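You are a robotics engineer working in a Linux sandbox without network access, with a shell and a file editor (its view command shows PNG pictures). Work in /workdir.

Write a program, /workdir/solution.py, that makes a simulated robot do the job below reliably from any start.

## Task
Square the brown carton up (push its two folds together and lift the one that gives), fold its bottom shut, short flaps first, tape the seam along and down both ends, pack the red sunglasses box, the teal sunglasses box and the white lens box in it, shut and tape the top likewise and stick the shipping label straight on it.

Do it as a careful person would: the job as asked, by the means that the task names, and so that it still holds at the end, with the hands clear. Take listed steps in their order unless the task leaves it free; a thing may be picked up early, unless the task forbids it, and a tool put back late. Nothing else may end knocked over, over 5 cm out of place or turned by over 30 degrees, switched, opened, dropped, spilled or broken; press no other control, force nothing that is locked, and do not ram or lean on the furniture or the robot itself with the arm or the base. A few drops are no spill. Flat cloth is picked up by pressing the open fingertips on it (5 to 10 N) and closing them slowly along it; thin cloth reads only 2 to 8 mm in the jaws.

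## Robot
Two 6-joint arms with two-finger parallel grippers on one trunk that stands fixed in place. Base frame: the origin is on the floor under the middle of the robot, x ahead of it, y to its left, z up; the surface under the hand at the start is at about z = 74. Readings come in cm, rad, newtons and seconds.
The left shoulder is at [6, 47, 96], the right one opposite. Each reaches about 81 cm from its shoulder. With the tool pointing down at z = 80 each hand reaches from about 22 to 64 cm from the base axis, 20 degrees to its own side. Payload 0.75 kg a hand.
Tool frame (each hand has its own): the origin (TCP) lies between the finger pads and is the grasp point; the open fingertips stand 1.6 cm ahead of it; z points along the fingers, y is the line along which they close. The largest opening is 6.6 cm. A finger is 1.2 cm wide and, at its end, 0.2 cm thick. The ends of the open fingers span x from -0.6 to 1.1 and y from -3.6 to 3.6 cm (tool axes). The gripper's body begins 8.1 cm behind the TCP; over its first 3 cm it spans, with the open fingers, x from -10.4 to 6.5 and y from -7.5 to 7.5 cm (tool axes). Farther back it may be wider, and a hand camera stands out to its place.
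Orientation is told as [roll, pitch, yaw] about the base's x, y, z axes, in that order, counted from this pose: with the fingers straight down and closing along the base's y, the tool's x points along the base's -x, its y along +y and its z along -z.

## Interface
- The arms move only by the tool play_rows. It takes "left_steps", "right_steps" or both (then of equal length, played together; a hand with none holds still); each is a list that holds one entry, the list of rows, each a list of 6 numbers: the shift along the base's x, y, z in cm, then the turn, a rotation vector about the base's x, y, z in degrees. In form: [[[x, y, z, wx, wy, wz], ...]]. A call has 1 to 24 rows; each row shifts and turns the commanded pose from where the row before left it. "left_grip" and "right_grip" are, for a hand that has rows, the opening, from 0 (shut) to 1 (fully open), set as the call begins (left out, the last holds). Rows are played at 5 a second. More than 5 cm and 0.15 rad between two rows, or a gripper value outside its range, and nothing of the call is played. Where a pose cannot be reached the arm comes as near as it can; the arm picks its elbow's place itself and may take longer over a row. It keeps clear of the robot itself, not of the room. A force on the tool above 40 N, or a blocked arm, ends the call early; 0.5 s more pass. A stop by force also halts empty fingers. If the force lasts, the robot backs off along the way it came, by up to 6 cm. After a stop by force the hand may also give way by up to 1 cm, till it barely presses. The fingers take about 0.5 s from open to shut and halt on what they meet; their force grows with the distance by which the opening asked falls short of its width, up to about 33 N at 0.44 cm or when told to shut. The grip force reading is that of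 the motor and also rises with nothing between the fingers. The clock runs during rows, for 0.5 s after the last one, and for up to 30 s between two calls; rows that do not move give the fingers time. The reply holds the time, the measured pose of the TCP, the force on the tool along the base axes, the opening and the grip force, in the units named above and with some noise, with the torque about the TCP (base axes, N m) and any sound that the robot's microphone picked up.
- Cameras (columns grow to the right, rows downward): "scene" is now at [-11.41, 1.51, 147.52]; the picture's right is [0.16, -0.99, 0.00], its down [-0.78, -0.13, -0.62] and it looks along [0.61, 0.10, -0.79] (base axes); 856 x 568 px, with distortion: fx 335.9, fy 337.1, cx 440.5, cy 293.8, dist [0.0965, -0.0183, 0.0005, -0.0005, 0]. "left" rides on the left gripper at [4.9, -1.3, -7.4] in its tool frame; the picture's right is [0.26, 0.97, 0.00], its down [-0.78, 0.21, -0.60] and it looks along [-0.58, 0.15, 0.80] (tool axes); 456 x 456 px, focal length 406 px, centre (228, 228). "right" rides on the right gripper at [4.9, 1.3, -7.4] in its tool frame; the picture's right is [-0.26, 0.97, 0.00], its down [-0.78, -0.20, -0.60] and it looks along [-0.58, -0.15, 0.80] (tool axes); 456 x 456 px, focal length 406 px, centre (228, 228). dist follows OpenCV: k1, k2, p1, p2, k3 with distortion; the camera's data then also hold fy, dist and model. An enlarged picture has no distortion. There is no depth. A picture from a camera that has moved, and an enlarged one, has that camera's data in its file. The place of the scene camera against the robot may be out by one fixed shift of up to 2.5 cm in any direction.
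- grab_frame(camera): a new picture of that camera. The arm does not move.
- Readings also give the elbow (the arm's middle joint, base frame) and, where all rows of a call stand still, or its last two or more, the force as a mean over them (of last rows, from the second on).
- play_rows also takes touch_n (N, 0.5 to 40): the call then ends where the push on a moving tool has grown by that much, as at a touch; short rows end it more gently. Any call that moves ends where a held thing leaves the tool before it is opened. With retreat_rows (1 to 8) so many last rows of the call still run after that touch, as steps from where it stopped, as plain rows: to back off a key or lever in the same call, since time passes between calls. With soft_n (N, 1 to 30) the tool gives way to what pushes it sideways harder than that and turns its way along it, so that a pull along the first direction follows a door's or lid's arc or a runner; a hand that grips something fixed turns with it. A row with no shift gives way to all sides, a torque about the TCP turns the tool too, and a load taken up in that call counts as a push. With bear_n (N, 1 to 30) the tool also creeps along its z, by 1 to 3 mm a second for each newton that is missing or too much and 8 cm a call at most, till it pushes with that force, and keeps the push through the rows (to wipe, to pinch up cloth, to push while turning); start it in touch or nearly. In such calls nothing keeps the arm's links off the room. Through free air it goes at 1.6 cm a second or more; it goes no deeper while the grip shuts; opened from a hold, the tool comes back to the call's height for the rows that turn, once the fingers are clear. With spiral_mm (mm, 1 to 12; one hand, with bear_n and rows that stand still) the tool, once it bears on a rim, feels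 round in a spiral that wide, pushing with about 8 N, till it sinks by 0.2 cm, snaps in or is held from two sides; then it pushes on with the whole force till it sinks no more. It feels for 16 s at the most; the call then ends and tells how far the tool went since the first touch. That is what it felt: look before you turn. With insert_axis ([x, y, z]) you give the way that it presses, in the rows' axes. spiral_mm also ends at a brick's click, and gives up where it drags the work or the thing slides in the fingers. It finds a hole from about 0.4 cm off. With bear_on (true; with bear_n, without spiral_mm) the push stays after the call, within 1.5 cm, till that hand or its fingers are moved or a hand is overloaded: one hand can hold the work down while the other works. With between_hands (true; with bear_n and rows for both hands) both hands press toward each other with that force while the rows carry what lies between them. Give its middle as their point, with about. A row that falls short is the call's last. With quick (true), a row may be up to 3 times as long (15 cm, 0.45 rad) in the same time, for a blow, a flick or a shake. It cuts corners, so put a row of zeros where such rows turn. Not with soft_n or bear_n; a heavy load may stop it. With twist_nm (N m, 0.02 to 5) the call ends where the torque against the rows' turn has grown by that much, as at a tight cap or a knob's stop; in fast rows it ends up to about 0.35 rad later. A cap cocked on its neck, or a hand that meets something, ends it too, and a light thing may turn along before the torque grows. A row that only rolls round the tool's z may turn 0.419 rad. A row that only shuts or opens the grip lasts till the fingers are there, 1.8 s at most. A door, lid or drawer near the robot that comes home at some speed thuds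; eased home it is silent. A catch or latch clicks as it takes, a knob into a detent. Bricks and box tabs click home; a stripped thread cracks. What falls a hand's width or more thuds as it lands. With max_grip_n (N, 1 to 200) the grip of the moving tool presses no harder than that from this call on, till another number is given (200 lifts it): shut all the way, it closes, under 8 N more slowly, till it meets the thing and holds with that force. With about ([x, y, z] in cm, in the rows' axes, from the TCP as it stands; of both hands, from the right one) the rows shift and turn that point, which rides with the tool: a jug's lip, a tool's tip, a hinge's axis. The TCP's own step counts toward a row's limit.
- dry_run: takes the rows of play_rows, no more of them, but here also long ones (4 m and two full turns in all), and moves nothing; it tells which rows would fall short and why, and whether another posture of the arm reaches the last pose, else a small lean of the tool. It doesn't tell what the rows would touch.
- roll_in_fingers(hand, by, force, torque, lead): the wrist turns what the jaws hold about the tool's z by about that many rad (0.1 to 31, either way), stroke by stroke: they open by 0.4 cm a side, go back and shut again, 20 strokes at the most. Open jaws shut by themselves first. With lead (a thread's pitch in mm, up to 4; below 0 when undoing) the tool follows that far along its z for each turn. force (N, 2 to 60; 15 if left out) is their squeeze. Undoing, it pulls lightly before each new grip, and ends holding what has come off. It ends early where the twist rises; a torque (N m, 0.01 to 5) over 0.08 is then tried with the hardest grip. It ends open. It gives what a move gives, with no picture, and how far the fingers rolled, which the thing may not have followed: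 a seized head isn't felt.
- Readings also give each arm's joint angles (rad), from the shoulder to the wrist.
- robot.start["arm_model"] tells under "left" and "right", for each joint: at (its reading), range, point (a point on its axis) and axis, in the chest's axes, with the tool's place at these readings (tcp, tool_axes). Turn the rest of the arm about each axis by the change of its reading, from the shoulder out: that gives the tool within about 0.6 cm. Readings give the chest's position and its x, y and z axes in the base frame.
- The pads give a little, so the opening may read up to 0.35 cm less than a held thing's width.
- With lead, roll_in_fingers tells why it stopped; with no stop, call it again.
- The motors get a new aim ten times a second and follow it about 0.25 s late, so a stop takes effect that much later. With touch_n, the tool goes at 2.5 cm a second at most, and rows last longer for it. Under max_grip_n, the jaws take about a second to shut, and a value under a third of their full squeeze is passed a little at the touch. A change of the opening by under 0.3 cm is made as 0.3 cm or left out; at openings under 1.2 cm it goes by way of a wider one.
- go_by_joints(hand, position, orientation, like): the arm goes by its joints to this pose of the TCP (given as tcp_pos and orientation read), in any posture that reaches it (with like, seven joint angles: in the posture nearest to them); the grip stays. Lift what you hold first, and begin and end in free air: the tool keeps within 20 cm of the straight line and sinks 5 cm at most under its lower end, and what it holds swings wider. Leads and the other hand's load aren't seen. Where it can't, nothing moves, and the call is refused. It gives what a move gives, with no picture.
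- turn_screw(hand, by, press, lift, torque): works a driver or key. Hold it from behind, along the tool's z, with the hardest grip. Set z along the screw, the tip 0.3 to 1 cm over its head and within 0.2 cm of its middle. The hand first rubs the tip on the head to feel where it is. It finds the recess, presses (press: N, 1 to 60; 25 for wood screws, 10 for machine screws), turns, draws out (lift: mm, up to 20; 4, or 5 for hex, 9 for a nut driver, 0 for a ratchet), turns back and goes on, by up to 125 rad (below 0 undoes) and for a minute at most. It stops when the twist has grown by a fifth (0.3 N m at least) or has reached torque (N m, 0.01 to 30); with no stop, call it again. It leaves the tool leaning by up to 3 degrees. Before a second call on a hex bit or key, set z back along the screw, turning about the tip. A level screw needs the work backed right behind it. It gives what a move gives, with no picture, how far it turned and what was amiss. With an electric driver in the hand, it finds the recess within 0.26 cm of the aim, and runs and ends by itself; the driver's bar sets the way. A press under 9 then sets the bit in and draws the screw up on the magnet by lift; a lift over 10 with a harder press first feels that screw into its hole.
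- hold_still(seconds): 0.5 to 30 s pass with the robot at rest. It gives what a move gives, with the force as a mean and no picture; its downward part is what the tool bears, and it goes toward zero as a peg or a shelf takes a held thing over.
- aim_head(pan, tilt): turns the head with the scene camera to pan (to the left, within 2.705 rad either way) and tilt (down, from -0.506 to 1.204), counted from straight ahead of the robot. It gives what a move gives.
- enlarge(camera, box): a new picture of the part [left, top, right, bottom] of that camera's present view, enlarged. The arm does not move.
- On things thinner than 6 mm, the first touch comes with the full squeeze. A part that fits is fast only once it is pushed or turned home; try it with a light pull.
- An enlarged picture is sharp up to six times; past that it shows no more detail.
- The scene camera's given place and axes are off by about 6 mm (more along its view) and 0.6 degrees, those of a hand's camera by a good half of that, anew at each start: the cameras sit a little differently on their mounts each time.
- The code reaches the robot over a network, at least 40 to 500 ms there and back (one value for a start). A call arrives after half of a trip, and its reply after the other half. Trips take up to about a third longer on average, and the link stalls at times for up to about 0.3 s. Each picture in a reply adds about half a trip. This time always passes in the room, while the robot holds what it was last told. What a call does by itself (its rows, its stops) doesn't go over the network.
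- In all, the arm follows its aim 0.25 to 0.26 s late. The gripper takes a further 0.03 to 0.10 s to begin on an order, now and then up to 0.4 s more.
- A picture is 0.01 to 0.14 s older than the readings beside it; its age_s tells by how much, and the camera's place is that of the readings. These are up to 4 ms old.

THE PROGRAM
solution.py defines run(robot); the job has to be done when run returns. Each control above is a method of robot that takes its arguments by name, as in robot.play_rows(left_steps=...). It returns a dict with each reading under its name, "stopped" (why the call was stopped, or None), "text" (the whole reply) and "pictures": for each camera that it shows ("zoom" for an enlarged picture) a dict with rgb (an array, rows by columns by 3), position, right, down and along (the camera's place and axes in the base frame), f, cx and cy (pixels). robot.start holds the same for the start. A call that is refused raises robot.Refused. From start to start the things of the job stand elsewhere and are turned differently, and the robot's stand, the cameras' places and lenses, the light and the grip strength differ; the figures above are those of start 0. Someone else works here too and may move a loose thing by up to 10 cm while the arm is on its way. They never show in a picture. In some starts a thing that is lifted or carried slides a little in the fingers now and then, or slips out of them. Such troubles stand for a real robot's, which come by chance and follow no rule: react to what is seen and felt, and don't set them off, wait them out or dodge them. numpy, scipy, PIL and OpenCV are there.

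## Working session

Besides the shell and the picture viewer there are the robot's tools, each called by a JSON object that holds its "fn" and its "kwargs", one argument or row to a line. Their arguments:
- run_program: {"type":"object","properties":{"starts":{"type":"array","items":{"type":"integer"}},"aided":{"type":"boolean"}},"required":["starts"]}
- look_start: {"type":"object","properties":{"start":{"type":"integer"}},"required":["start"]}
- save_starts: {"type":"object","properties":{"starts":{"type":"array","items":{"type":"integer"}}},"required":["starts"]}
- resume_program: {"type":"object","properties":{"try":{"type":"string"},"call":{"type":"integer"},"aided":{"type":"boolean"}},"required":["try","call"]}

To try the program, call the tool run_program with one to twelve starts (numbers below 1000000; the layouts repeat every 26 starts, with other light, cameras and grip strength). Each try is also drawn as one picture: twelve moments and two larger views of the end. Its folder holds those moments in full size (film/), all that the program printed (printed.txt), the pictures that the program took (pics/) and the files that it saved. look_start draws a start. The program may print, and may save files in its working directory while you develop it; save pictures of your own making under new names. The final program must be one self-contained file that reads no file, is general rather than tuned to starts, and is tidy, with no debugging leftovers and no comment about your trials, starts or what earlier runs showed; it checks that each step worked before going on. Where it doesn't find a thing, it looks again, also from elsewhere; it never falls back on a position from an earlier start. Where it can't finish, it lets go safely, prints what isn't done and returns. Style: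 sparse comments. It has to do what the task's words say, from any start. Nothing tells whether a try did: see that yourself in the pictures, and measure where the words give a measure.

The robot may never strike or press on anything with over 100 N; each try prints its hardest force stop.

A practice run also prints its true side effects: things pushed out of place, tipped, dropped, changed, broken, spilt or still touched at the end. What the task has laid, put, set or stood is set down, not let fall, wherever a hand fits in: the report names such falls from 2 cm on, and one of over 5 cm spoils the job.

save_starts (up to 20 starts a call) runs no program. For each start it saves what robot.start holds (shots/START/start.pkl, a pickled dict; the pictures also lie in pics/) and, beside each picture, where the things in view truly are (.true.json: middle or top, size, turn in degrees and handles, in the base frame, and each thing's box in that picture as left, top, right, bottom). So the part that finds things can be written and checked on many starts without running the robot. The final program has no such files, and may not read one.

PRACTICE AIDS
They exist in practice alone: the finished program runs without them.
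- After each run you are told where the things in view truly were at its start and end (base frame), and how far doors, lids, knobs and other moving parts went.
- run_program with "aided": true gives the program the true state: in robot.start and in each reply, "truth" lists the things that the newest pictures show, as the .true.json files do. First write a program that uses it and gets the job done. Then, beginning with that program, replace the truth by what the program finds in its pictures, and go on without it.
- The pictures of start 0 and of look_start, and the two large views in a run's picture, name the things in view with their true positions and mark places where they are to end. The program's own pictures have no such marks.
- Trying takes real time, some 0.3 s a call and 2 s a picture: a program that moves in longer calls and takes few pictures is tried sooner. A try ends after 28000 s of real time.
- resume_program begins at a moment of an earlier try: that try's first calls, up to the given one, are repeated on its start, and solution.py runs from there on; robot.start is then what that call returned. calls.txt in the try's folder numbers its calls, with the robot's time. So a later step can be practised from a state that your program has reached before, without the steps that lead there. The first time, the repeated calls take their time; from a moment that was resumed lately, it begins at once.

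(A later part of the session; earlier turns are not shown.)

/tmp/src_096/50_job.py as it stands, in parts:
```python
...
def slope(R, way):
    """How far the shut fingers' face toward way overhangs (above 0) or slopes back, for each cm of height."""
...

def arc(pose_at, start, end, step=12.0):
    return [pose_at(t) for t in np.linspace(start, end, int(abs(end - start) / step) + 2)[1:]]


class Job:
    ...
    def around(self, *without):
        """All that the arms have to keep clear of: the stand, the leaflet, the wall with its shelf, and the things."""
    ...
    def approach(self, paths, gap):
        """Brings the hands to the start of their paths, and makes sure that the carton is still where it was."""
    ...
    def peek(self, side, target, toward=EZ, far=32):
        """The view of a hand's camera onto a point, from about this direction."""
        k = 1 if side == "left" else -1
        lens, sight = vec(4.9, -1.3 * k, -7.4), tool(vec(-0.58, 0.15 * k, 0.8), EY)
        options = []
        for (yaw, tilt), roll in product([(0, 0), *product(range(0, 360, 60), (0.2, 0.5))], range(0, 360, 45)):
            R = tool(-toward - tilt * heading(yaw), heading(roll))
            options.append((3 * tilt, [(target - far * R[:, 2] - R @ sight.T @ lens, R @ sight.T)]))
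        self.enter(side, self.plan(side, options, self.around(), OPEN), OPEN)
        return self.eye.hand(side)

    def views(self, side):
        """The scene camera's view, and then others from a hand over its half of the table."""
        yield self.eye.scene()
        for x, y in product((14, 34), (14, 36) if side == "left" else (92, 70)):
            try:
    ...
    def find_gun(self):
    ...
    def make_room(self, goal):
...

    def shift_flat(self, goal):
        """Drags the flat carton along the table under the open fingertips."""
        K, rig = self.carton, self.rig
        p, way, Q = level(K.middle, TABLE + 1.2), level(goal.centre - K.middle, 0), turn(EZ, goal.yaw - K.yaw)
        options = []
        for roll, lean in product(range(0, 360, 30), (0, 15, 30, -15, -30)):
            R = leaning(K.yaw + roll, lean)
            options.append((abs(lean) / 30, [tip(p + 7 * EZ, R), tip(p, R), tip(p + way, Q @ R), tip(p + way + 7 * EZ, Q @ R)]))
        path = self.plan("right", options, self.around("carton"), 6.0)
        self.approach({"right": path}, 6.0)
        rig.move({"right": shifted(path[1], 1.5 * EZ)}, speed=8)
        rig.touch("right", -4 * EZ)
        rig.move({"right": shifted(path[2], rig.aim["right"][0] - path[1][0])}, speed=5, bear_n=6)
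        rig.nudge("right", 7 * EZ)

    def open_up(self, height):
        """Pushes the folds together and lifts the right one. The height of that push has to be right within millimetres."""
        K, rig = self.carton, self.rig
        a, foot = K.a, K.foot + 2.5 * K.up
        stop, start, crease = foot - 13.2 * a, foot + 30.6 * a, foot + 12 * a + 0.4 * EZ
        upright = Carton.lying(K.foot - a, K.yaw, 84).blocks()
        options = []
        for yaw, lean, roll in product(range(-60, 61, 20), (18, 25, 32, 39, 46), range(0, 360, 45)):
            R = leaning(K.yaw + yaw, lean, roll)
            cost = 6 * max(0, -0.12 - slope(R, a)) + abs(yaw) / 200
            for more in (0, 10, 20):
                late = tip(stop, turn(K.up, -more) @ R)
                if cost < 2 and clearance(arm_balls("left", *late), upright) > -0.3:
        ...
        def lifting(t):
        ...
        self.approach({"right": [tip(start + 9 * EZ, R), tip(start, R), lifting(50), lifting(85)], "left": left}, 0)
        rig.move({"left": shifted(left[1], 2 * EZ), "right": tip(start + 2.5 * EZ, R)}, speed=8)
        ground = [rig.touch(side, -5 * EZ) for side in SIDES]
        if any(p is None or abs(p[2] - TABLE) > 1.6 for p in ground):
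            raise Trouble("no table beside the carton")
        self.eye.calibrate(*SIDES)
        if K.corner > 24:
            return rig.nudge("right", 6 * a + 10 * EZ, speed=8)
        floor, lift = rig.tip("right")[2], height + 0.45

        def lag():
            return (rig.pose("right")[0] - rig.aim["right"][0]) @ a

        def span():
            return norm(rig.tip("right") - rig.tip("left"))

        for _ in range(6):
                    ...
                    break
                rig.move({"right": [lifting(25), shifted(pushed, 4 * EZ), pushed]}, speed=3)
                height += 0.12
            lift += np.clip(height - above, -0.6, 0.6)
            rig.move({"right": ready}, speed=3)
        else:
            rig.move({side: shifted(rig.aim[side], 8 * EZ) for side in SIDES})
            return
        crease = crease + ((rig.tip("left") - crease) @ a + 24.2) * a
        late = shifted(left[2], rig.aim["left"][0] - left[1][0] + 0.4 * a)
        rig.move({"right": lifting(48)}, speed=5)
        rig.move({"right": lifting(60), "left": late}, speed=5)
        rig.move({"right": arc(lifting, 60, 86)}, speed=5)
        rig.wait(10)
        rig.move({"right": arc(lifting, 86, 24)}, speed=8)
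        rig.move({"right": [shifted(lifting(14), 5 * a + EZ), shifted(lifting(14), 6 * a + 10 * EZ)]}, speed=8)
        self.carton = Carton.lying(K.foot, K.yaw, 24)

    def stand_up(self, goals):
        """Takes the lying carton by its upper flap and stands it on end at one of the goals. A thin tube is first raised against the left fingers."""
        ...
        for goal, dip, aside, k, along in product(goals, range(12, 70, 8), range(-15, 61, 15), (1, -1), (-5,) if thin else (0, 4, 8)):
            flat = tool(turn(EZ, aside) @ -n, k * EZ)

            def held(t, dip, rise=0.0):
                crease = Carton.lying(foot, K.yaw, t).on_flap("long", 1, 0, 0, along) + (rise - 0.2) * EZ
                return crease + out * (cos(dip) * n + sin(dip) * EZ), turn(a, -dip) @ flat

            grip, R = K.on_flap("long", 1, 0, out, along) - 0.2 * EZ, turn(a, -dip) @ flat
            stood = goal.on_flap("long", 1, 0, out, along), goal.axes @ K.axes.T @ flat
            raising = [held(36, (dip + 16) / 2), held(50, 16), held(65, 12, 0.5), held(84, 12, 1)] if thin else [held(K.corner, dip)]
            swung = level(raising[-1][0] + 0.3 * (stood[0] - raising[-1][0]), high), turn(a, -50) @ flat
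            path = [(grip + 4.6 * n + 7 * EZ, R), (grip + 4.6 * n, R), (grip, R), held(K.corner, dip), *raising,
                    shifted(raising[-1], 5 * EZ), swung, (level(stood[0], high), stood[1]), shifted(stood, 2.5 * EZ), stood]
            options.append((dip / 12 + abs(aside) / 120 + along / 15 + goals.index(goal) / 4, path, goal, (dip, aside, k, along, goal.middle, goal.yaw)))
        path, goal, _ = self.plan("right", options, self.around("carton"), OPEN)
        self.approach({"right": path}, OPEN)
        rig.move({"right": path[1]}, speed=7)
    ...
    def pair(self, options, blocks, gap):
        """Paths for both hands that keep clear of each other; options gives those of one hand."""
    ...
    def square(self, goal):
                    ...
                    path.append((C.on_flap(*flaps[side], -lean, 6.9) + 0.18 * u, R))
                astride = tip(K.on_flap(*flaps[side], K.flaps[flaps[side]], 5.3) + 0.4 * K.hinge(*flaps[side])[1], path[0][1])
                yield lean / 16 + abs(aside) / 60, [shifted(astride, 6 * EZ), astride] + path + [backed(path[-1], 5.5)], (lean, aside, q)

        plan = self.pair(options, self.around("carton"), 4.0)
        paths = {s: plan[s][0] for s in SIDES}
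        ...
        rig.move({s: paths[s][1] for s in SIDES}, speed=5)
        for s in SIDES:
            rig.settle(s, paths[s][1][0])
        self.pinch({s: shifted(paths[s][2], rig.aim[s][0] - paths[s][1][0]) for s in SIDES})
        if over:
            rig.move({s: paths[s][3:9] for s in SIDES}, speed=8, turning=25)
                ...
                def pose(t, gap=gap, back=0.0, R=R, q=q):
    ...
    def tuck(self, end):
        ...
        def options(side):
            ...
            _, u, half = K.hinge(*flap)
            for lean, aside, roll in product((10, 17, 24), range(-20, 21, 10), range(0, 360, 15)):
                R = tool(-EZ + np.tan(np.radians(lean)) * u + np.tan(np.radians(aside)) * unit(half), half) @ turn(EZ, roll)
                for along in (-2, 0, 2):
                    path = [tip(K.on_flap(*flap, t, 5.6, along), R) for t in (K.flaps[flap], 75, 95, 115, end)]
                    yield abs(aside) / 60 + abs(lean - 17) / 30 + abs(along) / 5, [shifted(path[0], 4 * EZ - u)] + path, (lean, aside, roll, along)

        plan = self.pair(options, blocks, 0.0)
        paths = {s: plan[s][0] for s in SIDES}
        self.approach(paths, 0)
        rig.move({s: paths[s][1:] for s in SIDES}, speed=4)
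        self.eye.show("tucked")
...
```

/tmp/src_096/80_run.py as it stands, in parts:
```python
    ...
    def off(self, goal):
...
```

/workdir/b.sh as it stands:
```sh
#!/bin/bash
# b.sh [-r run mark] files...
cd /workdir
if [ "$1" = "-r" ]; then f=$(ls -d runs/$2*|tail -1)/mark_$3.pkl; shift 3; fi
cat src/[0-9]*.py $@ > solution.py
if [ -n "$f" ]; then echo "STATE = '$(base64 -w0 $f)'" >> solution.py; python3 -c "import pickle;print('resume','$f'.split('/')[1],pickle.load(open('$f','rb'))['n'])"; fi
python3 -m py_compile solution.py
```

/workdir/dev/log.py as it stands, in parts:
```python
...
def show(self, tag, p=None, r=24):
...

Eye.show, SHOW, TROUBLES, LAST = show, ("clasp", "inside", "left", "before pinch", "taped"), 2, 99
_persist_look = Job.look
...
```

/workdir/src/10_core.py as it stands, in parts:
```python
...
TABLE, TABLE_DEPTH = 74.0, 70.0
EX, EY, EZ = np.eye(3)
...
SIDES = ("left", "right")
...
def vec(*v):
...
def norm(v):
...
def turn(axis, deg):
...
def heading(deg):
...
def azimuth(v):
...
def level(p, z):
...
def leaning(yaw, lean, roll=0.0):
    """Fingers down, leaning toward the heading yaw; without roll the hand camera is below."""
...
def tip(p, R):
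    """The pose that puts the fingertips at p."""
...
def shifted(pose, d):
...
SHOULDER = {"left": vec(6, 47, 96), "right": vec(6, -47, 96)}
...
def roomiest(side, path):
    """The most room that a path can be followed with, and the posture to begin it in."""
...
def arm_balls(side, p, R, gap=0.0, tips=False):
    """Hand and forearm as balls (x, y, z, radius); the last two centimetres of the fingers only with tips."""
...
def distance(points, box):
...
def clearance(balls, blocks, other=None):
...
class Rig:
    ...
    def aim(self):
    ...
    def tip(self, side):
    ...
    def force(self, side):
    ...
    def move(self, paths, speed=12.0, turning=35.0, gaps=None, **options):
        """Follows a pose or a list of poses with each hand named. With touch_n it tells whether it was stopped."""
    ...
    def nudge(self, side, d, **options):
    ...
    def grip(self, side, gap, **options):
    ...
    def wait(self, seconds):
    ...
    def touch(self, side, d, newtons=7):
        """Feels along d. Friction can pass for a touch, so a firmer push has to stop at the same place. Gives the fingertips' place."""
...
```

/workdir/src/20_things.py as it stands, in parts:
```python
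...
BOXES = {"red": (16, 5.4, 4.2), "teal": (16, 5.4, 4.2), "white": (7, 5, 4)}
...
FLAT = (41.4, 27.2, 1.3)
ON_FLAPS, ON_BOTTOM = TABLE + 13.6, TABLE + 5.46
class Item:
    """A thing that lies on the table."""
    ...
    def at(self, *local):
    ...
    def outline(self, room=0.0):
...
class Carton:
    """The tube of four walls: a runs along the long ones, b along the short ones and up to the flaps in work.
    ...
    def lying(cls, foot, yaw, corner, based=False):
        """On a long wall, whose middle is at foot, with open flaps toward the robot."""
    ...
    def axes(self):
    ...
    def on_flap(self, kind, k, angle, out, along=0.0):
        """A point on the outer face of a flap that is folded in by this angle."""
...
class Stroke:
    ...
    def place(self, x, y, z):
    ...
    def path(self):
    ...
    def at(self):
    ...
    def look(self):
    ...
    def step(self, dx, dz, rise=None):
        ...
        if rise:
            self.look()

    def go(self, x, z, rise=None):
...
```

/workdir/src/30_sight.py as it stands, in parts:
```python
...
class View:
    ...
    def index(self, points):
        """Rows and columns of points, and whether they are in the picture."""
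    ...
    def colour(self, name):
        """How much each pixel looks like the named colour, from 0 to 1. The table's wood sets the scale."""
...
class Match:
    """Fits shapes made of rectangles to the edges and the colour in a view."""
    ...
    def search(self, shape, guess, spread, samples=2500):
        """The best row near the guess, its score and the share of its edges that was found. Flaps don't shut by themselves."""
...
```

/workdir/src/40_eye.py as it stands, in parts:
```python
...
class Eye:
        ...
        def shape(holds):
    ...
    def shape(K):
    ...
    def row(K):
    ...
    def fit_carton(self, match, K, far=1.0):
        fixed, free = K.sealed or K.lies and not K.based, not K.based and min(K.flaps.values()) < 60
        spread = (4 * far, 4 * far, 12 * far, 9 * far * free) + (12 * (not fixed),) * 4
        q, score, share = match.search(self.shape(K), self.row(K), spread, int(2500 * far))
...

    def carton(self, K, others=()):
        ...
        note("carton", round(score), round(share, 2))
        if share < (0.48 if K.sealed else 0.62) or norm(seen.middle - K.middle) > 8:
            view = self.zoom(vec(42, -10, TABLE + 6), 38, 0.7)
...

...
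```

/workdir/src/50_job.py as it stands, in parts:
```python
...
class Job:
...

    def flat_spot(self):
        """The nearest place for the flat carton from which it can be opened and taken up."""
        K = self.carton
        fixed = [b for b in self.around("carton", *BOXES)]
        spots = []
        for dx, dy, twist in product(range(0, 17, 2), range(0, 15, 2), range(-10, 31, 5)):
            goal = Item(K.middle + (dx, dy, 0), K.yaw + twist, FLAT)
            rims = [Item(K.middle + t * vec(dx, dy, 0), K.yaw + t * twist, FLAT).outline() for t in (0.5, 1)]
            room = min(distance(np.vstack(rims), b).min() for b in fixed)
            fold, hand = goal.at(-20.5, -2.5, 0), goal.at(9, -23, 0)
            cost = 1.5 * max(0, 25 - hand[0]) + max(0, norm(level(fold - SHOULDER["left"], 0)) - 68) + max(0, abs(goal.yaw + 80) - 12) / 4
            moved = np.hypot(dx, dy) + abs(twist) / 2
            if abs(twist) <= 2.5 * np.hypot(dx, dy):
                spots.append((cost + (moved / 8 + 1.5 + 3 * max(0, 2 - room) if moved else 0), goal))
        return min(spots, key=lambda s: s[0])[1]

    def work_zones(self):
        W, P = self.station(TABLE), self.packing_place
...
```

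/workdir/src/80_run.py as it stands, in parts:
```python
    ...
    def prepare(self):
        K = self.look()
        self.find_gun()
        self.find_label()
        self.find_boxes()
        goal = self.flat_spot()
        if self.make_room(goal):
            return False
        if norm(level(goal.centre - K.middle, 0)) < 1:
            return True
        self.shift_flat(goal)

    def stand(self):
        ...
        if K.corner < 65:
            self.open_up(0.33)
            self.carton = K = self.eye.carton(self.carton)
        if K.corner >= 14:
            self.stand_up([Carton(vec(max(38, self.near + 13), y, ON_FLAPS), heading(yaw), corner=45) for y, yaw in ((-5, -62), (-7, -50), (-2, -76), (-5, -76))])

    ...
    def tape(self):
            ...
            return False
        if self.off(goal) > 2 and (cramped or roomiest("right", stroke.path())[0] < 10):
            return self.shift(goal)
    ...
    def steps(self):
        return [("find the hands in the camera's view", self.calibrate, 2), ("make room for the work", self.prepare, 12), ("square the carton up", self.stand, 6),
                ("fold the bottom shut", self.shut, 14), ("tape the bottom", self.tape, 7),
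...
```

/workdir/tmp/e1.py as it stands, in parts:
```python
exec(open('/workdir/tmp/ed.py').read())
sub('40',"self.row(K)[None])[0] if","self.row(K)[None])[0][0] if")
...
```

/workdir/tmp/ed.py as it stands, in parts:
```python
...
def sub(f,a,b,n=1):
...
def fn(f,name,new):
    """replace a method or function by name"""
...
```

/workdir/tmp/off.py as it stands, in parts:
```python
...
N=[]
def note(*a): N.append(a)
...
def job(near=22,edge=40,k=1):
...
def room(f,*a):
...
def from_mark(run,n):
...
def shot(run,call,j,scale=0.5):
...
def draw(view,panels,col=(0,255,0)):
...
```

```bash
cd /workdir && cat > tmp/v1.py <<'E'
exec(open('/workdir/tmp/off.py').read())
ims=[]
for run,n,call in (('096_start4',592,593),('096_start6',680,681),('096_start6',680,689),('096_start7',543,544),('096_start7',620,621),('096_start7',647,648)):
    j=from_mark(run,n); K=j.carton; v=shot(run,call,j)
    m=Match(v,K.middle,'brown',0.08,ndimage.binary_dilation(v.colour('black')>0.5,iterations=3))
    sc,sh,S=j.eye.fit_carton(m,K); print(run,call,K.sealed,round(sc),round(sh,2),Eye.row(S)[:4])
    im=draw(v,Eye.shape(S)(Eye.row(S)[None])[0][0]); ims.append(cv2.resize(im,(520,345)))
cv2.imwrite('/workdir/tmp/m.png',np.vstack([np.hstack(ims[:3]),np.hstack(ims[3:])])[:,:,::-1])
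E
python3 tmp/v1.py
```

```text
096_start4 593 True 79 0.68 [ 35.4 -13.  -42.8  88.7]
096_start6 681 True 112 0.74 [ 36.1 -14.6 -44.2  87.4]
096_start6 689 True 88 0.77 [ 35.9 -14.5 -44.6  87.4]
096_start7 544 True 122 0.8 [ 32.9  -8.7 -35.7  88.6]
096_start7 621 True 102 0.76 [ 32.4  -4.6 -22.6  88.6]
096_start7 648 True 119 0.76 [ 38.1 -16.2 -34.   88.6]
```

View /workdir/tmp/m.png

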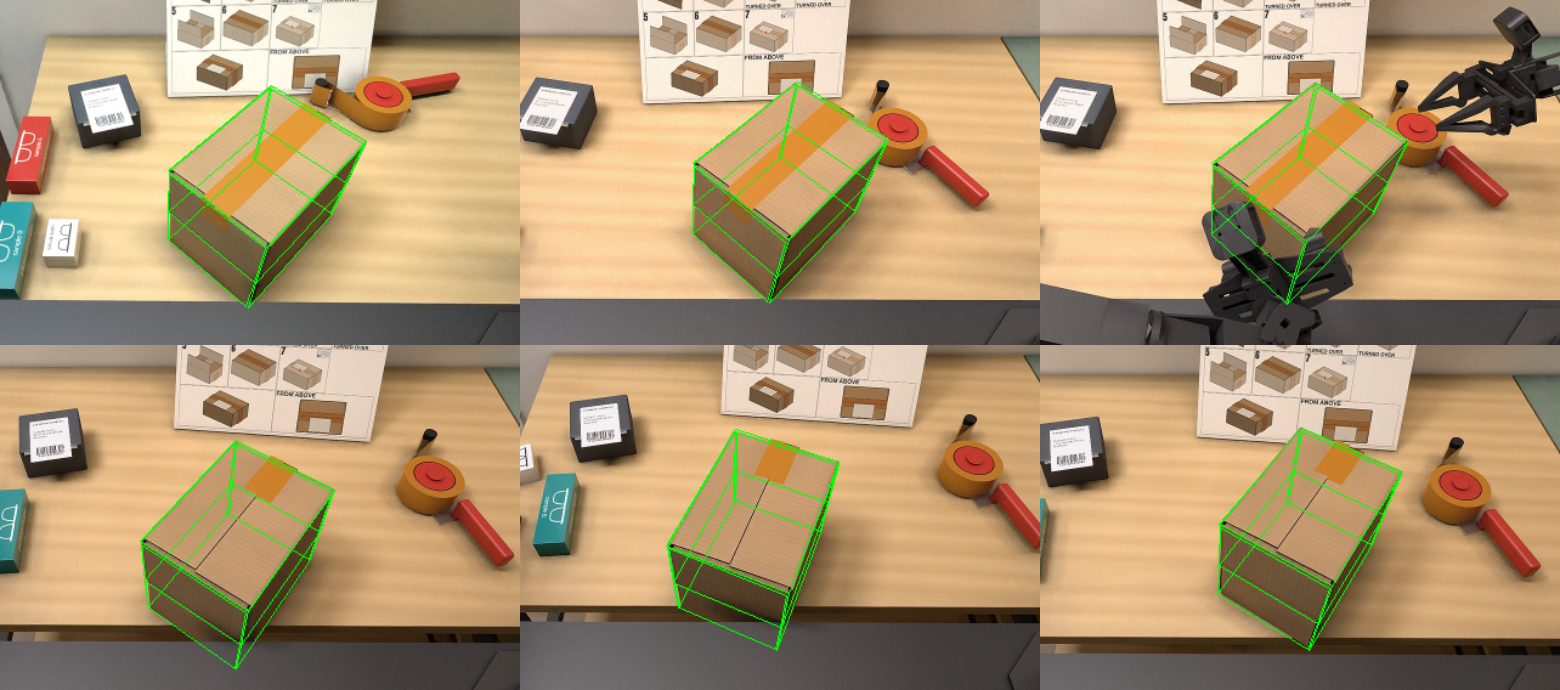

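```bash
cd /workdir && cat > tmp/e2.py <<'E'
exec(open('/workdir/tmp/ed.py').read())
sub('40',"(0.48 if K.sealed else 0.62)","0.6")
sub('80','''        if self.off(goal) > 2 and (cramped or roomiest("right", stroke.path())[0] < 10):''','''        if self.off(goal) > 2 and (cramped or K.middle[0] < self.near + 9.5 or roomiest("right", stroke.path())[0] < 10):''')
fn('50','shift_flat','''
    def shift_flat(self, goal):
        """Drags the flat carton along the table under the open fingertips of both hands."""
        K, rig = self.carton, self.rig
        flat, Q = Item(K.middle, K.yaw, FLAT), turn(EZ, goal.yaw - K.yaw)

        def options(side):
            for x, yaw, lean, roll in product((-18, -13) if side == "left" else (10, 5), range(-60, 61, 30), (0, 15, 30, 45), (0, 180)):
                R, start, end = leaning(azimuth(K.middle - SHOULDER[side]) + yaw, lean, roll), flat.at(x, 0, 0.4), goal.at(x, 0, 0.4)
                yield lean / 50 + abs(yaw) / 300, [tip(start + 7 * EZ, R), tip(start, R), tip(end, Q @ R), tip(end + 7 * EZ, Q @ R)], (x, yaw, lean, roll)

        plan = self.pair(options, self.around("carton"), 6.0)
        paths = {s: plan[s][0] for s in SIDES}
        self.approach(paths, 6.0)
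        rig.move({s: shifted(paths[s][1], 1.5 * EZ) for s in SIDES}, speed=8)
        depth = {s: (rig.tip(s) if rig.touch(s, -4 * EZ) is None else rig.pose(s)[0])[2] - paths[s][1][0][2] - 0.7 for s in SIDES}
        lag = {s: level(rig.pose(s)[0] - paths[s][1][0], depth[s]) for s in SIDES}
        rig.move({s: shifted(paths[s][2], lag[s]) for s in SIDES}, speed=5, turning=12)
        rig.move({s: shifted(rig.aim[s], level(paths[s][2][0] + lag[s] - rig.pose(s)[0], 0)) for s in SIDES}, speed=3)
        rig.move({s: shifted(rig.aim[s], 7 * EZ) for s in SIDES})
''')
sub('50','''        depth = {s: (rig.tip(s) if rig.touch(s, -4 * EZ) is None else rig.pose(s)[0])[2] - paths[s][1][0][2] - 0.7 for s in SIDES}
        lag = {s: level(rig.pose(s)[0] - paths[s][1][0], depth[s]) for s in SIDES}
''','''        for s in SIDES:
            rig.touch(s, -4 * EZ)
        lag = {s: rig.pose(s)[0] - paths[s][1][0] - 0.7 * EZ for s in SIDES}
''')
sub('50','''def arc(''','''def leading(R, way):
    """The height of the shut fingertips' foremost corner over their lowest."""
    corners = np.array(list(product((-0.55, 0.55), (-0.125, 0.125), [0]))) @ R.T
    return corners[np.argmax(corners @ way), 2] - corners[:, 2].min()


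def arc(''')
sub('50',"foot + 30.6 * a","foot + 31.4 * a")
sub('50','''range(0, 360, 45)):
            R = leaning(K.yaw + yaw, lean, roll)
            cost = 6 * max(0, -0.12 - slope(R, a)) + abs(yaw) / 200
            for more in (0, 10, 20):
                late = tip(stop, turn(K.up, -more) @ R)
                if cost < 2 and clearance(arm_balls("left", *late), upright) > -0.3:
                    options.append((cost + more / 60, [tip(stop + 8 * EZ, R), tip(stop, R), late]))
                    break
        left = self.plan("left", options, self.around("carton"))
''','''range(0, 360, 15)):
            R = leaning(K.yaw + yaw, lean, roll)
            cost = 6 * max(0, abs(slope(R, a) + 0.15) - 0.08) + 8 * max(0, leading(R, a) - 0.22) + abs(yaw) / 200
            for more in (0, 10, 20):
                late = tip(stop, turn(K.up, -more) @ R)
                if cost < 2.5 and clearance(arm_balls("left", *late), upright) > -0.3:
                    options.append((cost + more / 60, [tip(stop + 8 * EZ, R), tip(stop, R), late], (yaw, lean, roll, round(slope(R, a), 2), round(leading(R, a), 2))))
                    break
        left, _ = self.plan("left", options, self.around("carton"))
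''')
s=open('/workdir/src/50_job.py').read()
i=s.index('        floor, lift = rig.tip("right")[2], height + 0.45'); k=s.index('        crease = crease + ((rig.tip("left")')
s=s[:i]+'''        floor, lift, heights = rig.tip("right")[2], 0.1, [0.33, 0.43, 0.25, 0.38]

        def lag():
            return (rig.pose("right")[0] - rig.aim["right"][0]) @ a

        def span():
            return norm(rig.tip("right") - rig.tip("left"))

        for _ in range(14):
            ready = tip(level(start, floor + lift), R)
            rig.move({"right": [tip(level(start, floor - 0.8), R), ready]}, speed=2)
            rig.nudge("right", -6.3 * a, speed=3)
            pushed, above, blocked = rig.aim["right"], rig.tip("right")[2] - floor, lag() > 1.0
            note("push", round(above, 2), round(lag(), 2))
            if K.corner > 7 or blocked and -0.12 < above - heights[0] < 0.17:
                flat = span()
                rig.move({"right": [shifted(pushed, 4 * EZ), lifting(25), lifting(35)]}, speed=3)
                note("lift", round(lag(), 2), round(flat, 1), round(span() - flat, 2), rig.force("right"))
                if K.corner > 7 or span() < flat - 0.7 and lag() > 0.25:
                    break
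                rig.move({"right": [shifted(lifting(25), 3 * a), shifted(ready, 3 * EZ)]}, speed=5)
                heights.append(heights.pop(0))
            elif not blocked:
                rig.move({"right": [shifted(pushed, 2 * EZ), shifted(ready, 2 * EZ)]}, speed=5)
            lift += np.clip(heights[0] - above, -0.6, 0.35)
            rig.move({"right": ready}, speed=3)
        else:
            return rig.move({side: shifted(rig.aim[side], 8 * EZ) for side in SIDES})
'''+s[k:]
open('/workdir/src/50_job.py','w').write(s)
sub('50',"def open_up(self, height):","def open_up(self):")
sub('50','''        rig.wait(10)
        rig.move({"right": arc(lifting, 86, 24)}, speed=8)''','''        self.eye.show("opened")
        rig.wait(10)
        rig.move({"right": arc(lifting, 86, 24)}, speed=8)''')
sub('50','''        self.carton = Carton.lying(K.foot, K.yaw, 24)
''','''        self.carton = Carton.lying(K.foot, K.yaw, 24)
        self.done.append("open")
''')
sub('50','''            stood = goal.on_flap("long", 1, 0, out, along), goal''','''            grip[2] = max(grip[2], TABLE + 1.2 - 1.6 * R[2, 2] + 3.6 * abs(R[2, 1]) + 0.55 * abs(R[2, 0]))
            stood = goal.on_flap("long", 1, 0, out, along), goal''')
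sub('80','''            self.open_up(0.33)
''','''            self.open_up()
''')
sub('80',"if K.corner >= 14:","if K.corner >= 26 - 5 * min(3, self.done.count(\"open\")):")
sub('40',"9 * far * free)","(9 + 9 * K.lies) * far * free)")
E
python3 tmp/e2.py; cat > tmp/s4.py <<'E'
exec(open('/workdir/tmp/off.py').read())
near=float(sys.argv[1])
for yaw in (-110,-95,-80,-65):
  for y in (-28,-20,-12,-4):
    out=[]
    for x in (38,43,48,53):
        j=job(near,40); K=j.carton=Carton.lying(vec(x,y+8.5,0),yaw,2); K.middle[:2]=(x,y)
        a=room(j.open_up); h=N[-1][-1][-1] if a>-9 else 9
        j.carton=Carton.lying(K.foot,yaw,28)
        b=room(j.stand_up,[Carton(vec(max(38,near+13),yy,ON_FLAPS),heading(w),corner=45) for yy,w in ((-5,-62),(-2,-76))]); d=N[-1][-1][:2] if b>-9 else ''
        out.append('%4.1f h%.1f %4.1f %-9s'%(a,h,b,d))
    print(yaw,y,' | '.join(out),flush=True)
E
time python3 tmp/s4.py 24
```

```text
-110 -28  1.5 h0.1 -9.0           |  1.0 h0.2  0.0 (52, 30)  |  0.2 h0.2  0.0 (20, 45)  | -9.0 h9.0  0.2 (20, 45) 
-110 -20  2.0 h0.1 -9.0           |  1.9 h0.1  0.0 (52, 30)  |  1.3 h0.2  1.7 (28, 45)  |  0.5 h0.2  1.5 (20, 45) 
-110 -12  2.0 h0.1 -9.0           |  2.0 h0.1  0.0 (52, 30)  |  2.0 h0.1  1.7 (28, 45)  |  1.3 h0.2  1.5 (20, 45) 
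-110 -4  2.0 h0.1 -9.0           |  2.0 h0.1  0.0 (52, 30)  |  2.0 h0.1  1.7 (28, 45)  |  1.8 h0.1  0.9 (12, 60) 
-95 -28  2.0 h0.1 -9.0           |  1.6 h0.2  0.1 (28, 60)  |  1.2 h0.1  1.2 (20, 60)  |  0.7 h0.2  1.5 (12, 60) 
-95 -20  2.0 h0.1 -9.0           |  2.0 h0.1  0.1 (28, 60)  |  1.9 h0.1  1.2 (20, 60)  |  1.7 h0.1  1.4 (12, 60) 
-95 -12  2.0 h0.1 -9.0           |  2.0 h0.1  0.1 (28, 60)  |  2.0 h0.1  0.5 (12, 60)  |  2.0 h0.1  1.4 (12, 60) 
-95 -4  2.0 h0.1 -9.0           |  2.0 h0.1  0.0 (52, 30)  |  2.0 h0.1  0.5 (12, 60)  |  2.0 h0.1  0.9 (12, 45) 
-80 -28  2.0 h0.1 -9.0           |  2.0 h0.1  1.8 (28, 60)  |  1.5 h0.1  1.5 (12, 60)  |  1.1 h0.2  1.5 (12, 60) 
-80 -20  2.0 h0.1 -9.0           |  2.0 h0.1  1.8 (28, 60)  |  2.0 h0.1  1.5 (12, 60)  |  2.0 h0.1  1.5 (12, 60) 
-80 -12  2.0 h0.1 -9.0           |  2.0 h0.1  0.7 (12, 60)  |  2.0 h0.1  1.5 (12, 60)  |  2.0 h0.1  1.5 (12, 60) 
-80 -4  2.0 h0.1 -9.0           |  2.0 h0.1  0.6 (12, 60)  |  2.0 h0.1  1.5 (12, 60)  |  2.0 h0.1  1.5 (12, 60) 
-65 -28  2.0 h0.1  0.1 (44, 45)  |  2.0 h0.1  1.5 (12, 60)  |  1.6 h0.1  1.5 (12, 60)  |  1.3 h0.2  1.9 (12, 45) 
-65 -20  2.0 h0.1  1.5 (12, 60)  |  2.0 h0.1  1.5 (12, 60)  |  2.0 h0.1  1.9 (12, 45)  |  1.9 h0.1  2.0 (12, 45) 
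-65 -12  1.9 h0.1  1.5 (12, 60)  |  2.0 h0.1  1.5 (12, 60)  |  2.0 h0.1  2.0 (12, 45)  |  2.0 h0.1  2.0 (12, 45) 
-65 -4  1.9 h0.2  1.5 (12, 60)  |  2.0 h0.1  1.5 (12, 60)  |  2.0 h0.1  2.0 (12, 45)  |  2.0 h0.1  2.0 (12, 45) 
real	1m2.581s
user	1m1.155s
sys	0m0.279s
```

```bash
cd /workdir && cat > tmp/e3.py <<'E'
exec(open('/workdir/tmp/ed.py').read())
fn('50','flat_spot','''
    def flat_spot(self):
        """The nearest place for the flat carton from which it can be opened and taken up."""
        K, fixed, spots = self.carton, self.around("carton", *BOXES), []
        hands = np.array([(x, y, 1) for x in (-31, -27, -23, 23, 26, 28) for y in (-5.5, -2.5, 0.5)])
        for dx, dy, twist in product(range(-8, 17, 2), range(-4, 17, 2), range(-10, 36, 5)):
            way = [Item(K.middle + t * vec(dx, dy, 0), K.yaw + t * twist, FLAT) for t in (0.5, 1)]
            goal, moved = way[1], np.hypot(dx, dy) + abs(twist) / 4
            room, elbowroom = (min(distance(points, b).min() for b in fixed) for points in (np.vstack([w.outline() for w in way]), goal.centre + hands @ goal.axes.T))
            lacks = vec(np.interp(goal.yaw, [-100, -65], [48, 39]) - goal.centre[0], norm(level(goal.at(-20.5, -2.5, 0) - SHOULDER["left"], 0)) - 69,
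                        1 - elbowroom, (abs(goal.yaw + 82) - 25) / 4)
            cost = np.maximum(lacks, 0).sum() * 3
            if moved:
                cost += 1.5 + moved / 8 + np.clip(lacks + 2, 0, 2).sum() / 2 + 3 * max(0, 2 - room) + 6 * (room < 0.5)
            spots.append((cost, moved > 0, goal))
        return min(spots, key=lambda s: s[0])[1:]
''')
sub('80','''        goal = self.flat_spot()
        if self.make_room(goal):
            return False
        if norm(level(goal.centre - K.middle, 0)) < 1:
            return True
        self.shift_flat(goal)
''','''        elsewhere, goal = self.flat_spot()
        if self.make_room(goal):
            return False
        if not elsewhere or self.done.count("drag") > 3:
            return True
        self.done.append("drag")
        self.shift_flat(goal)
''')
sub('80',"        K = self.look()\n        self.find_gun()","        self.look()\n        self.find_gun()")
sub('80',"self.prepare, 12)","self.prepare, 16)")
sub('80',"self.stand, 6)","self.stand, 8)")
E
python3 tmp/e3.py; cat > tmp/f2.py <<'E'
exec(open('/workdir/tmp/off.py').read())
import re
for s in (0,2,3,4,5,6,7,8):
    run='096_start%d'%s
    ns=sorted(int(re.search(r'mark_(\d+)',f).group(1)) for f in glob.glob('/workdir/runs/%s/mark_*'%run))
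    j=from_mark(run,ns[2]); v=np.array(re.search(r'LOOK \d+ lies \[([^\]]*)',open('runs/%s/notes.txt'%run).read()).group(1).split(),float); K=j.carton=Carton.lying(v,v[2],2)
    t=time.time(); e,g=j.flat_spot(); t=time.time()-t
    for b in BOXES: j.items.pop(b,None)
    r=room(j.shift_flat,g) if e else None
    print(s,j.near,K.middle[:2],round(K.yaw),e,g.centre[:2],round(g.yaw),'t%.1f'%t,r,N[-1][-1] if e else '')
E
python3 tmp/f2.py
```

```text
0 24.75 [44.  -9.7] -74 True [44.   2.3] -74 t0.5 2.0 [(-18, 0, 0, 0), (10, 0, 15, 0)]
2 25.25 [ 51.3 -27. ] -101 True [ 51.3 -17. ] -96 t0.5 -0.45 [(-18, 0, 45, 0), (10, 0, 0, 0)]
3 20.25 [ 35.6 -28.2] -97 True [ 41.6 -18.2] -67 t0.5 1.38 [(-18, 0, 30, 0), (10, 0, 0, 0)]
4 21.25 [ 41.3 -31.4] -91 True [ 45.3 -25.4] -81 t0.5 0.5 [(-18, 0, 45, 0), (10, 0, 0, 0)]
5 30.0 [ 50.8 -14.2] -90 True [ 50.8 -14.2] -100 t0.5 1.55 [(-18, 30, 30, 0), (10, 0, 0, 0)]
6 20.25 [ 33.9 -15.4] -94 True [41.9 -7.4] -68 t0.5 2.0 [(-18, 0, 0, 0), (10, 0, 0, 0)]
7 26.0 [ 42.8 -17.3] -115 True [48.8 -7.3] -95 t0.5 1.37 [(-18, 0, 30, 0), (10, 0, 0, 0)]
8 24.25 [ 36.3 -26.6] -81 True [ 42.3 -24.6] -71 t0.5 1.99 [(-18, 0, 30, 0), (10, 0, 0, 0)]
```

```bash
cd /workdir && cat > tmp/e4.py <<'E'
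exec(open('/workdir/tmp/ed.py').read())
sub('50','''            for x, yaw, lean, roll in product((-18, -13) if side == "left" else (10, 5), range(-60, 61, 30), (0, 15, 30, 45), (0, 180)):
                R, start, end = leaning(azimuth(K.middle - SHOULDER[side]) + yaw, lean, roll), flat.at(x, 0, 0.4), goal.at(x, 0, 0.4)
                yield lean / 50 + abs(yaw) / 300, [tip(start + 7 * EZ, R), tip(start, R), tip(end, Q @ R), tip(end + 7 * EZ, Q @ R)], (x, yaw, lean, roll)
''','''            for y, yaw, lean, roll in product((0, -8), range(-60, 61, 30), (0, 15, 30, 45), (0, 180)):
                R = leaning(azimuth(K.middle - SHOULDER[side]) + yaw, lean, roll)
                start, end = (place.at(-16.5 if side == "left" else 10, y, 0.4) for place in (flat, goal))
                yield lean / 50 + abs(yaw) / 300 - y / 16, [tip(start + 7 * EZ, R), tip(start, R), tip(end, Q @ R), tip(end + 7 * EZ, Q @ R)], (y, yaw, lean, roll)
''')
E
python3 tmp/e4.py; python3 tmp/f2.py
sed -i 's/("clasp", "inside", "left", "before pinch", "taped"), 2, 99/("opened", "inside", "over carton", "left", "pressed", "before pinch", "taped"), 2, 99/' dev/log.py
./b.sh -r 096_start4 669 dev/log.py
```

```text
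0 24.75 [44.  -9.7] -74 True [44.   2.3] -74 t0.6 2.0 [(0, 0, 0, 0), (0, 0, 15, 0)]
2 25.25 [ 51.3 -27. ] -101 True [ 51.3 -17. ] -96 t0.5 0.34 [(-8, 0, 30, 0), (0, 0, 0, 0)]
3 20.25 [ 35.6 -28.2] -97 True [ 41.6 -18.2] -67 t0.5 1.1 [(0, 0, 30, 0), (0, 0, 0, 0)]
4 21.25 [ 41.3 -31.4] -91 True [ 45.3 -25.4] -81 t0.5 0.9 [(-8, 0, 30, 0), (0, 0, 0, 0)]
5 30.0 [ 50.8 -14.2] -90 True [ 50.8 -14.2] -100 t0.5 1.86 [(-8, 0, 15, 0), (0, 0, 0, 0)]
6 20.25 [ 33.9 -15.4] -94 True [41.9 -7.4] -68 t0.5 1.82 [(0, 0, 0, 0), (0, 0, 0, 0)]
7 26.0 [ 42.8 -17.3] -115 True [48.8 -7.3] -95 t0.5 1.96 [(-8, 0, 15, 0), (0, 0, 0, 0)]
8 24.25 [ 36.3 -26.6] -81 True [ 42.3 -24.6] -71 t0.5 1.72 [(0, 0, 30, 0), (0, 0, 0, 0)]
resume 096_start4 669
```

{"fn": "resume_program", "kwargs": {
  "try": "096_start4",
  "call": 669
}}

```text
start 4: the program ran to its end; ended at 1377 s after 46 calls; force stops 5, the hardest at 49 N; side effects: parcel front bottom is still touched; picture: runs/097_start4/film.png
truly, at the start (base frame, cm): red sunglasses box middle [37.1, 0.4, 76.1], turned -27.0 degrees; brown carton inside top [36.0, -23.1, 82.8], turned -90.0 degrees; teal sunglasses box middle [41.9, 16.7, 76.1], turned -28.0 degrees; white lens box middle [53.2, -1.4, 76.0], turned 95.0 degrees; shipping label middle [57.3, 12.8, 81.5], turned -73.0 degrees; brown carton front top flap middle [49.9, -23.2, 74.2], turned to 0.0 degrees (shut 90.0, open 0.0); brown carton left wall middle [40.5, -19.7, 74.9], turned to 2.0 degrees (shut 90.0, open 0.0); brown carton left top flap middle [49.5, -19.7, 74.9], turned to 0.0 degrees (shut 90.0, open 0.0); brown carton back wall middle [40.4, -40.2, 75.2], turned to 178.0 degrees (shut 90.0, open 0.0); brown carton back top flap middle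 [49.8, -40.2, 75.2], turned to 0.0 degrees (shut 90.0, open 0.0); brown carton front bottom flap middle [31.1, -23.1, 74.2], turned to 0.0 degrees (shut 90.0, open 0.0); brown carton left bottom flap middle [31.5, -19.6, 74.9], turned to 0.0 degrees (shut 90.0, open 0.0); brown carton back bottom flap middle [31.0, -40.1, 75.2], turned to 0.0 degrees (shut 90.0, open 0.0); carton leaflet middle [75.2, -19.5, 87.3], turned -91.0 degrees; label feeder middle [59.8, 13.5, 77.7], turned -73.0 degrees; red tape gun middle [48.3, -63.4, 76.9], turned 20.0 degrees
truly, at the end (base frame, cm): brown carton middle [30.8, -15.1, 87.5], turned -47.0 degrees; red sunglasses box middle [50.3, 26.9, 76.1], turned -1.0 degrees; brown carton inside top [37.1, -9.2, 92.0], turned -47.0 degrees; teal sunglasses box middle [29.8, 26.8, 76.1], turned -1.0 degrees; white lens box middle [31.0, 18.4, 76.0], turned -180.0 degrees; shipping label middle [57.3, 12.8, 81.5], turned -73.0 degrees; brown carton right bottom flap middle [42.7, -15.0, 91.8], turned to 95.9 degrees (shut 90.0, open 0.0); brown carton left bottom flap middle [31.7, -3.6, 91.4], turned to 101.3 degrees (shut 90.0, open 0.0); brown carton left wall middle [28.8, -0.5, 87.5], turned to 88.7 degrees (shut 90.0, open 0.0); brown carton right wall middle [45.6, -18.1, 87.5], turned to 88.7 degrees (shut 90.0, open 0.0); brown carton front bottom flap middle [33.9, -12.2, 92.5], turned to 90.7 degrees (shut 90.0, open 0.0); brown carton back bottom flap middle [40.5, -6.5, 92.6], turned to 90.2 degrees (shut 90.0, open 0.0); brown carton left top flap middle [28.9, -0.4, 78.5], turned to 0.1 degrees (shut 90.0, open 0.0); brown carton back wall middle [43.6, -3.5, 87.6], turned to 91.3 degrees (shut 90.0, open 0.0); brown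 carton front top flap middle [30.1, -15.8, 78.2], turned to -13.2 degrees (shut 90.0, open 0.0); carton leaflet middle [76.0, -19.5, 87.3], turned -93.0 degrees
truly, parts that move: brown carton front top flap turns from 90 (shut) to 0 (open) degrees: 0 at the start, -16.8 to 9.7 on the way, -13.2 at the end; brown carton left wall turns from 90 (shut) to 0 (open) degrees: 2 at the start, 2 to 127.5 on the way, 88.7 at the end; brown carton left top flap turns from 90 (shut) to 0 (open) degrees: 0 at the start, -1.9 to 0.2 on the way, 0.1 at the end; brown carton back wall turns from 90 (shut) to 0 (open) degrees: 178 at the start, 52.5 to 178 on the way, 91.3 at the end; brown carton back top flap turns from 90 (shut) to 0 (open) degrees: 0 at the start, -7.6 to 8.2 on the way, 8.2 at the end; brown carton front bottom flap turns from 90 (shut) to 0 (open) degrees: 0 at the start, -5.4 to 90.8 on the way, 90.7 at the end; brown carton left bottom flap turns from 90 (shut) to 0 (open) degrees: 0 at the start, -16 to 125.5 on the way, 101.3 at the end; brown carton back bottom flap turns from 90 (shut) to 0 (open) degrees: 0 at the start, -17.6 to 90.3 on the way, 90.2 at the end
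fill: stopped in row 7 (right hand): the force on the tool passed its limit at 40 N (the readings are from after the stop); the commanded pose is now the measured one
fill: stopped in row 7 (right hand): the force on the tool passed its limit at 41 N (the readings are from after the stop); the commanded pose is now the measured one
fill: stopped in row 7 (right hand): the force on the tool passed its limit at 41 N (the readings are from after the stop); the commanded pose is now the measured one
FAILED pack the boxes stopped in row 7 (right hand): the force on the tool passed its limit at 41 N (the readings are from after the stop); the commanded pose is now the measured one
cpu 11
```

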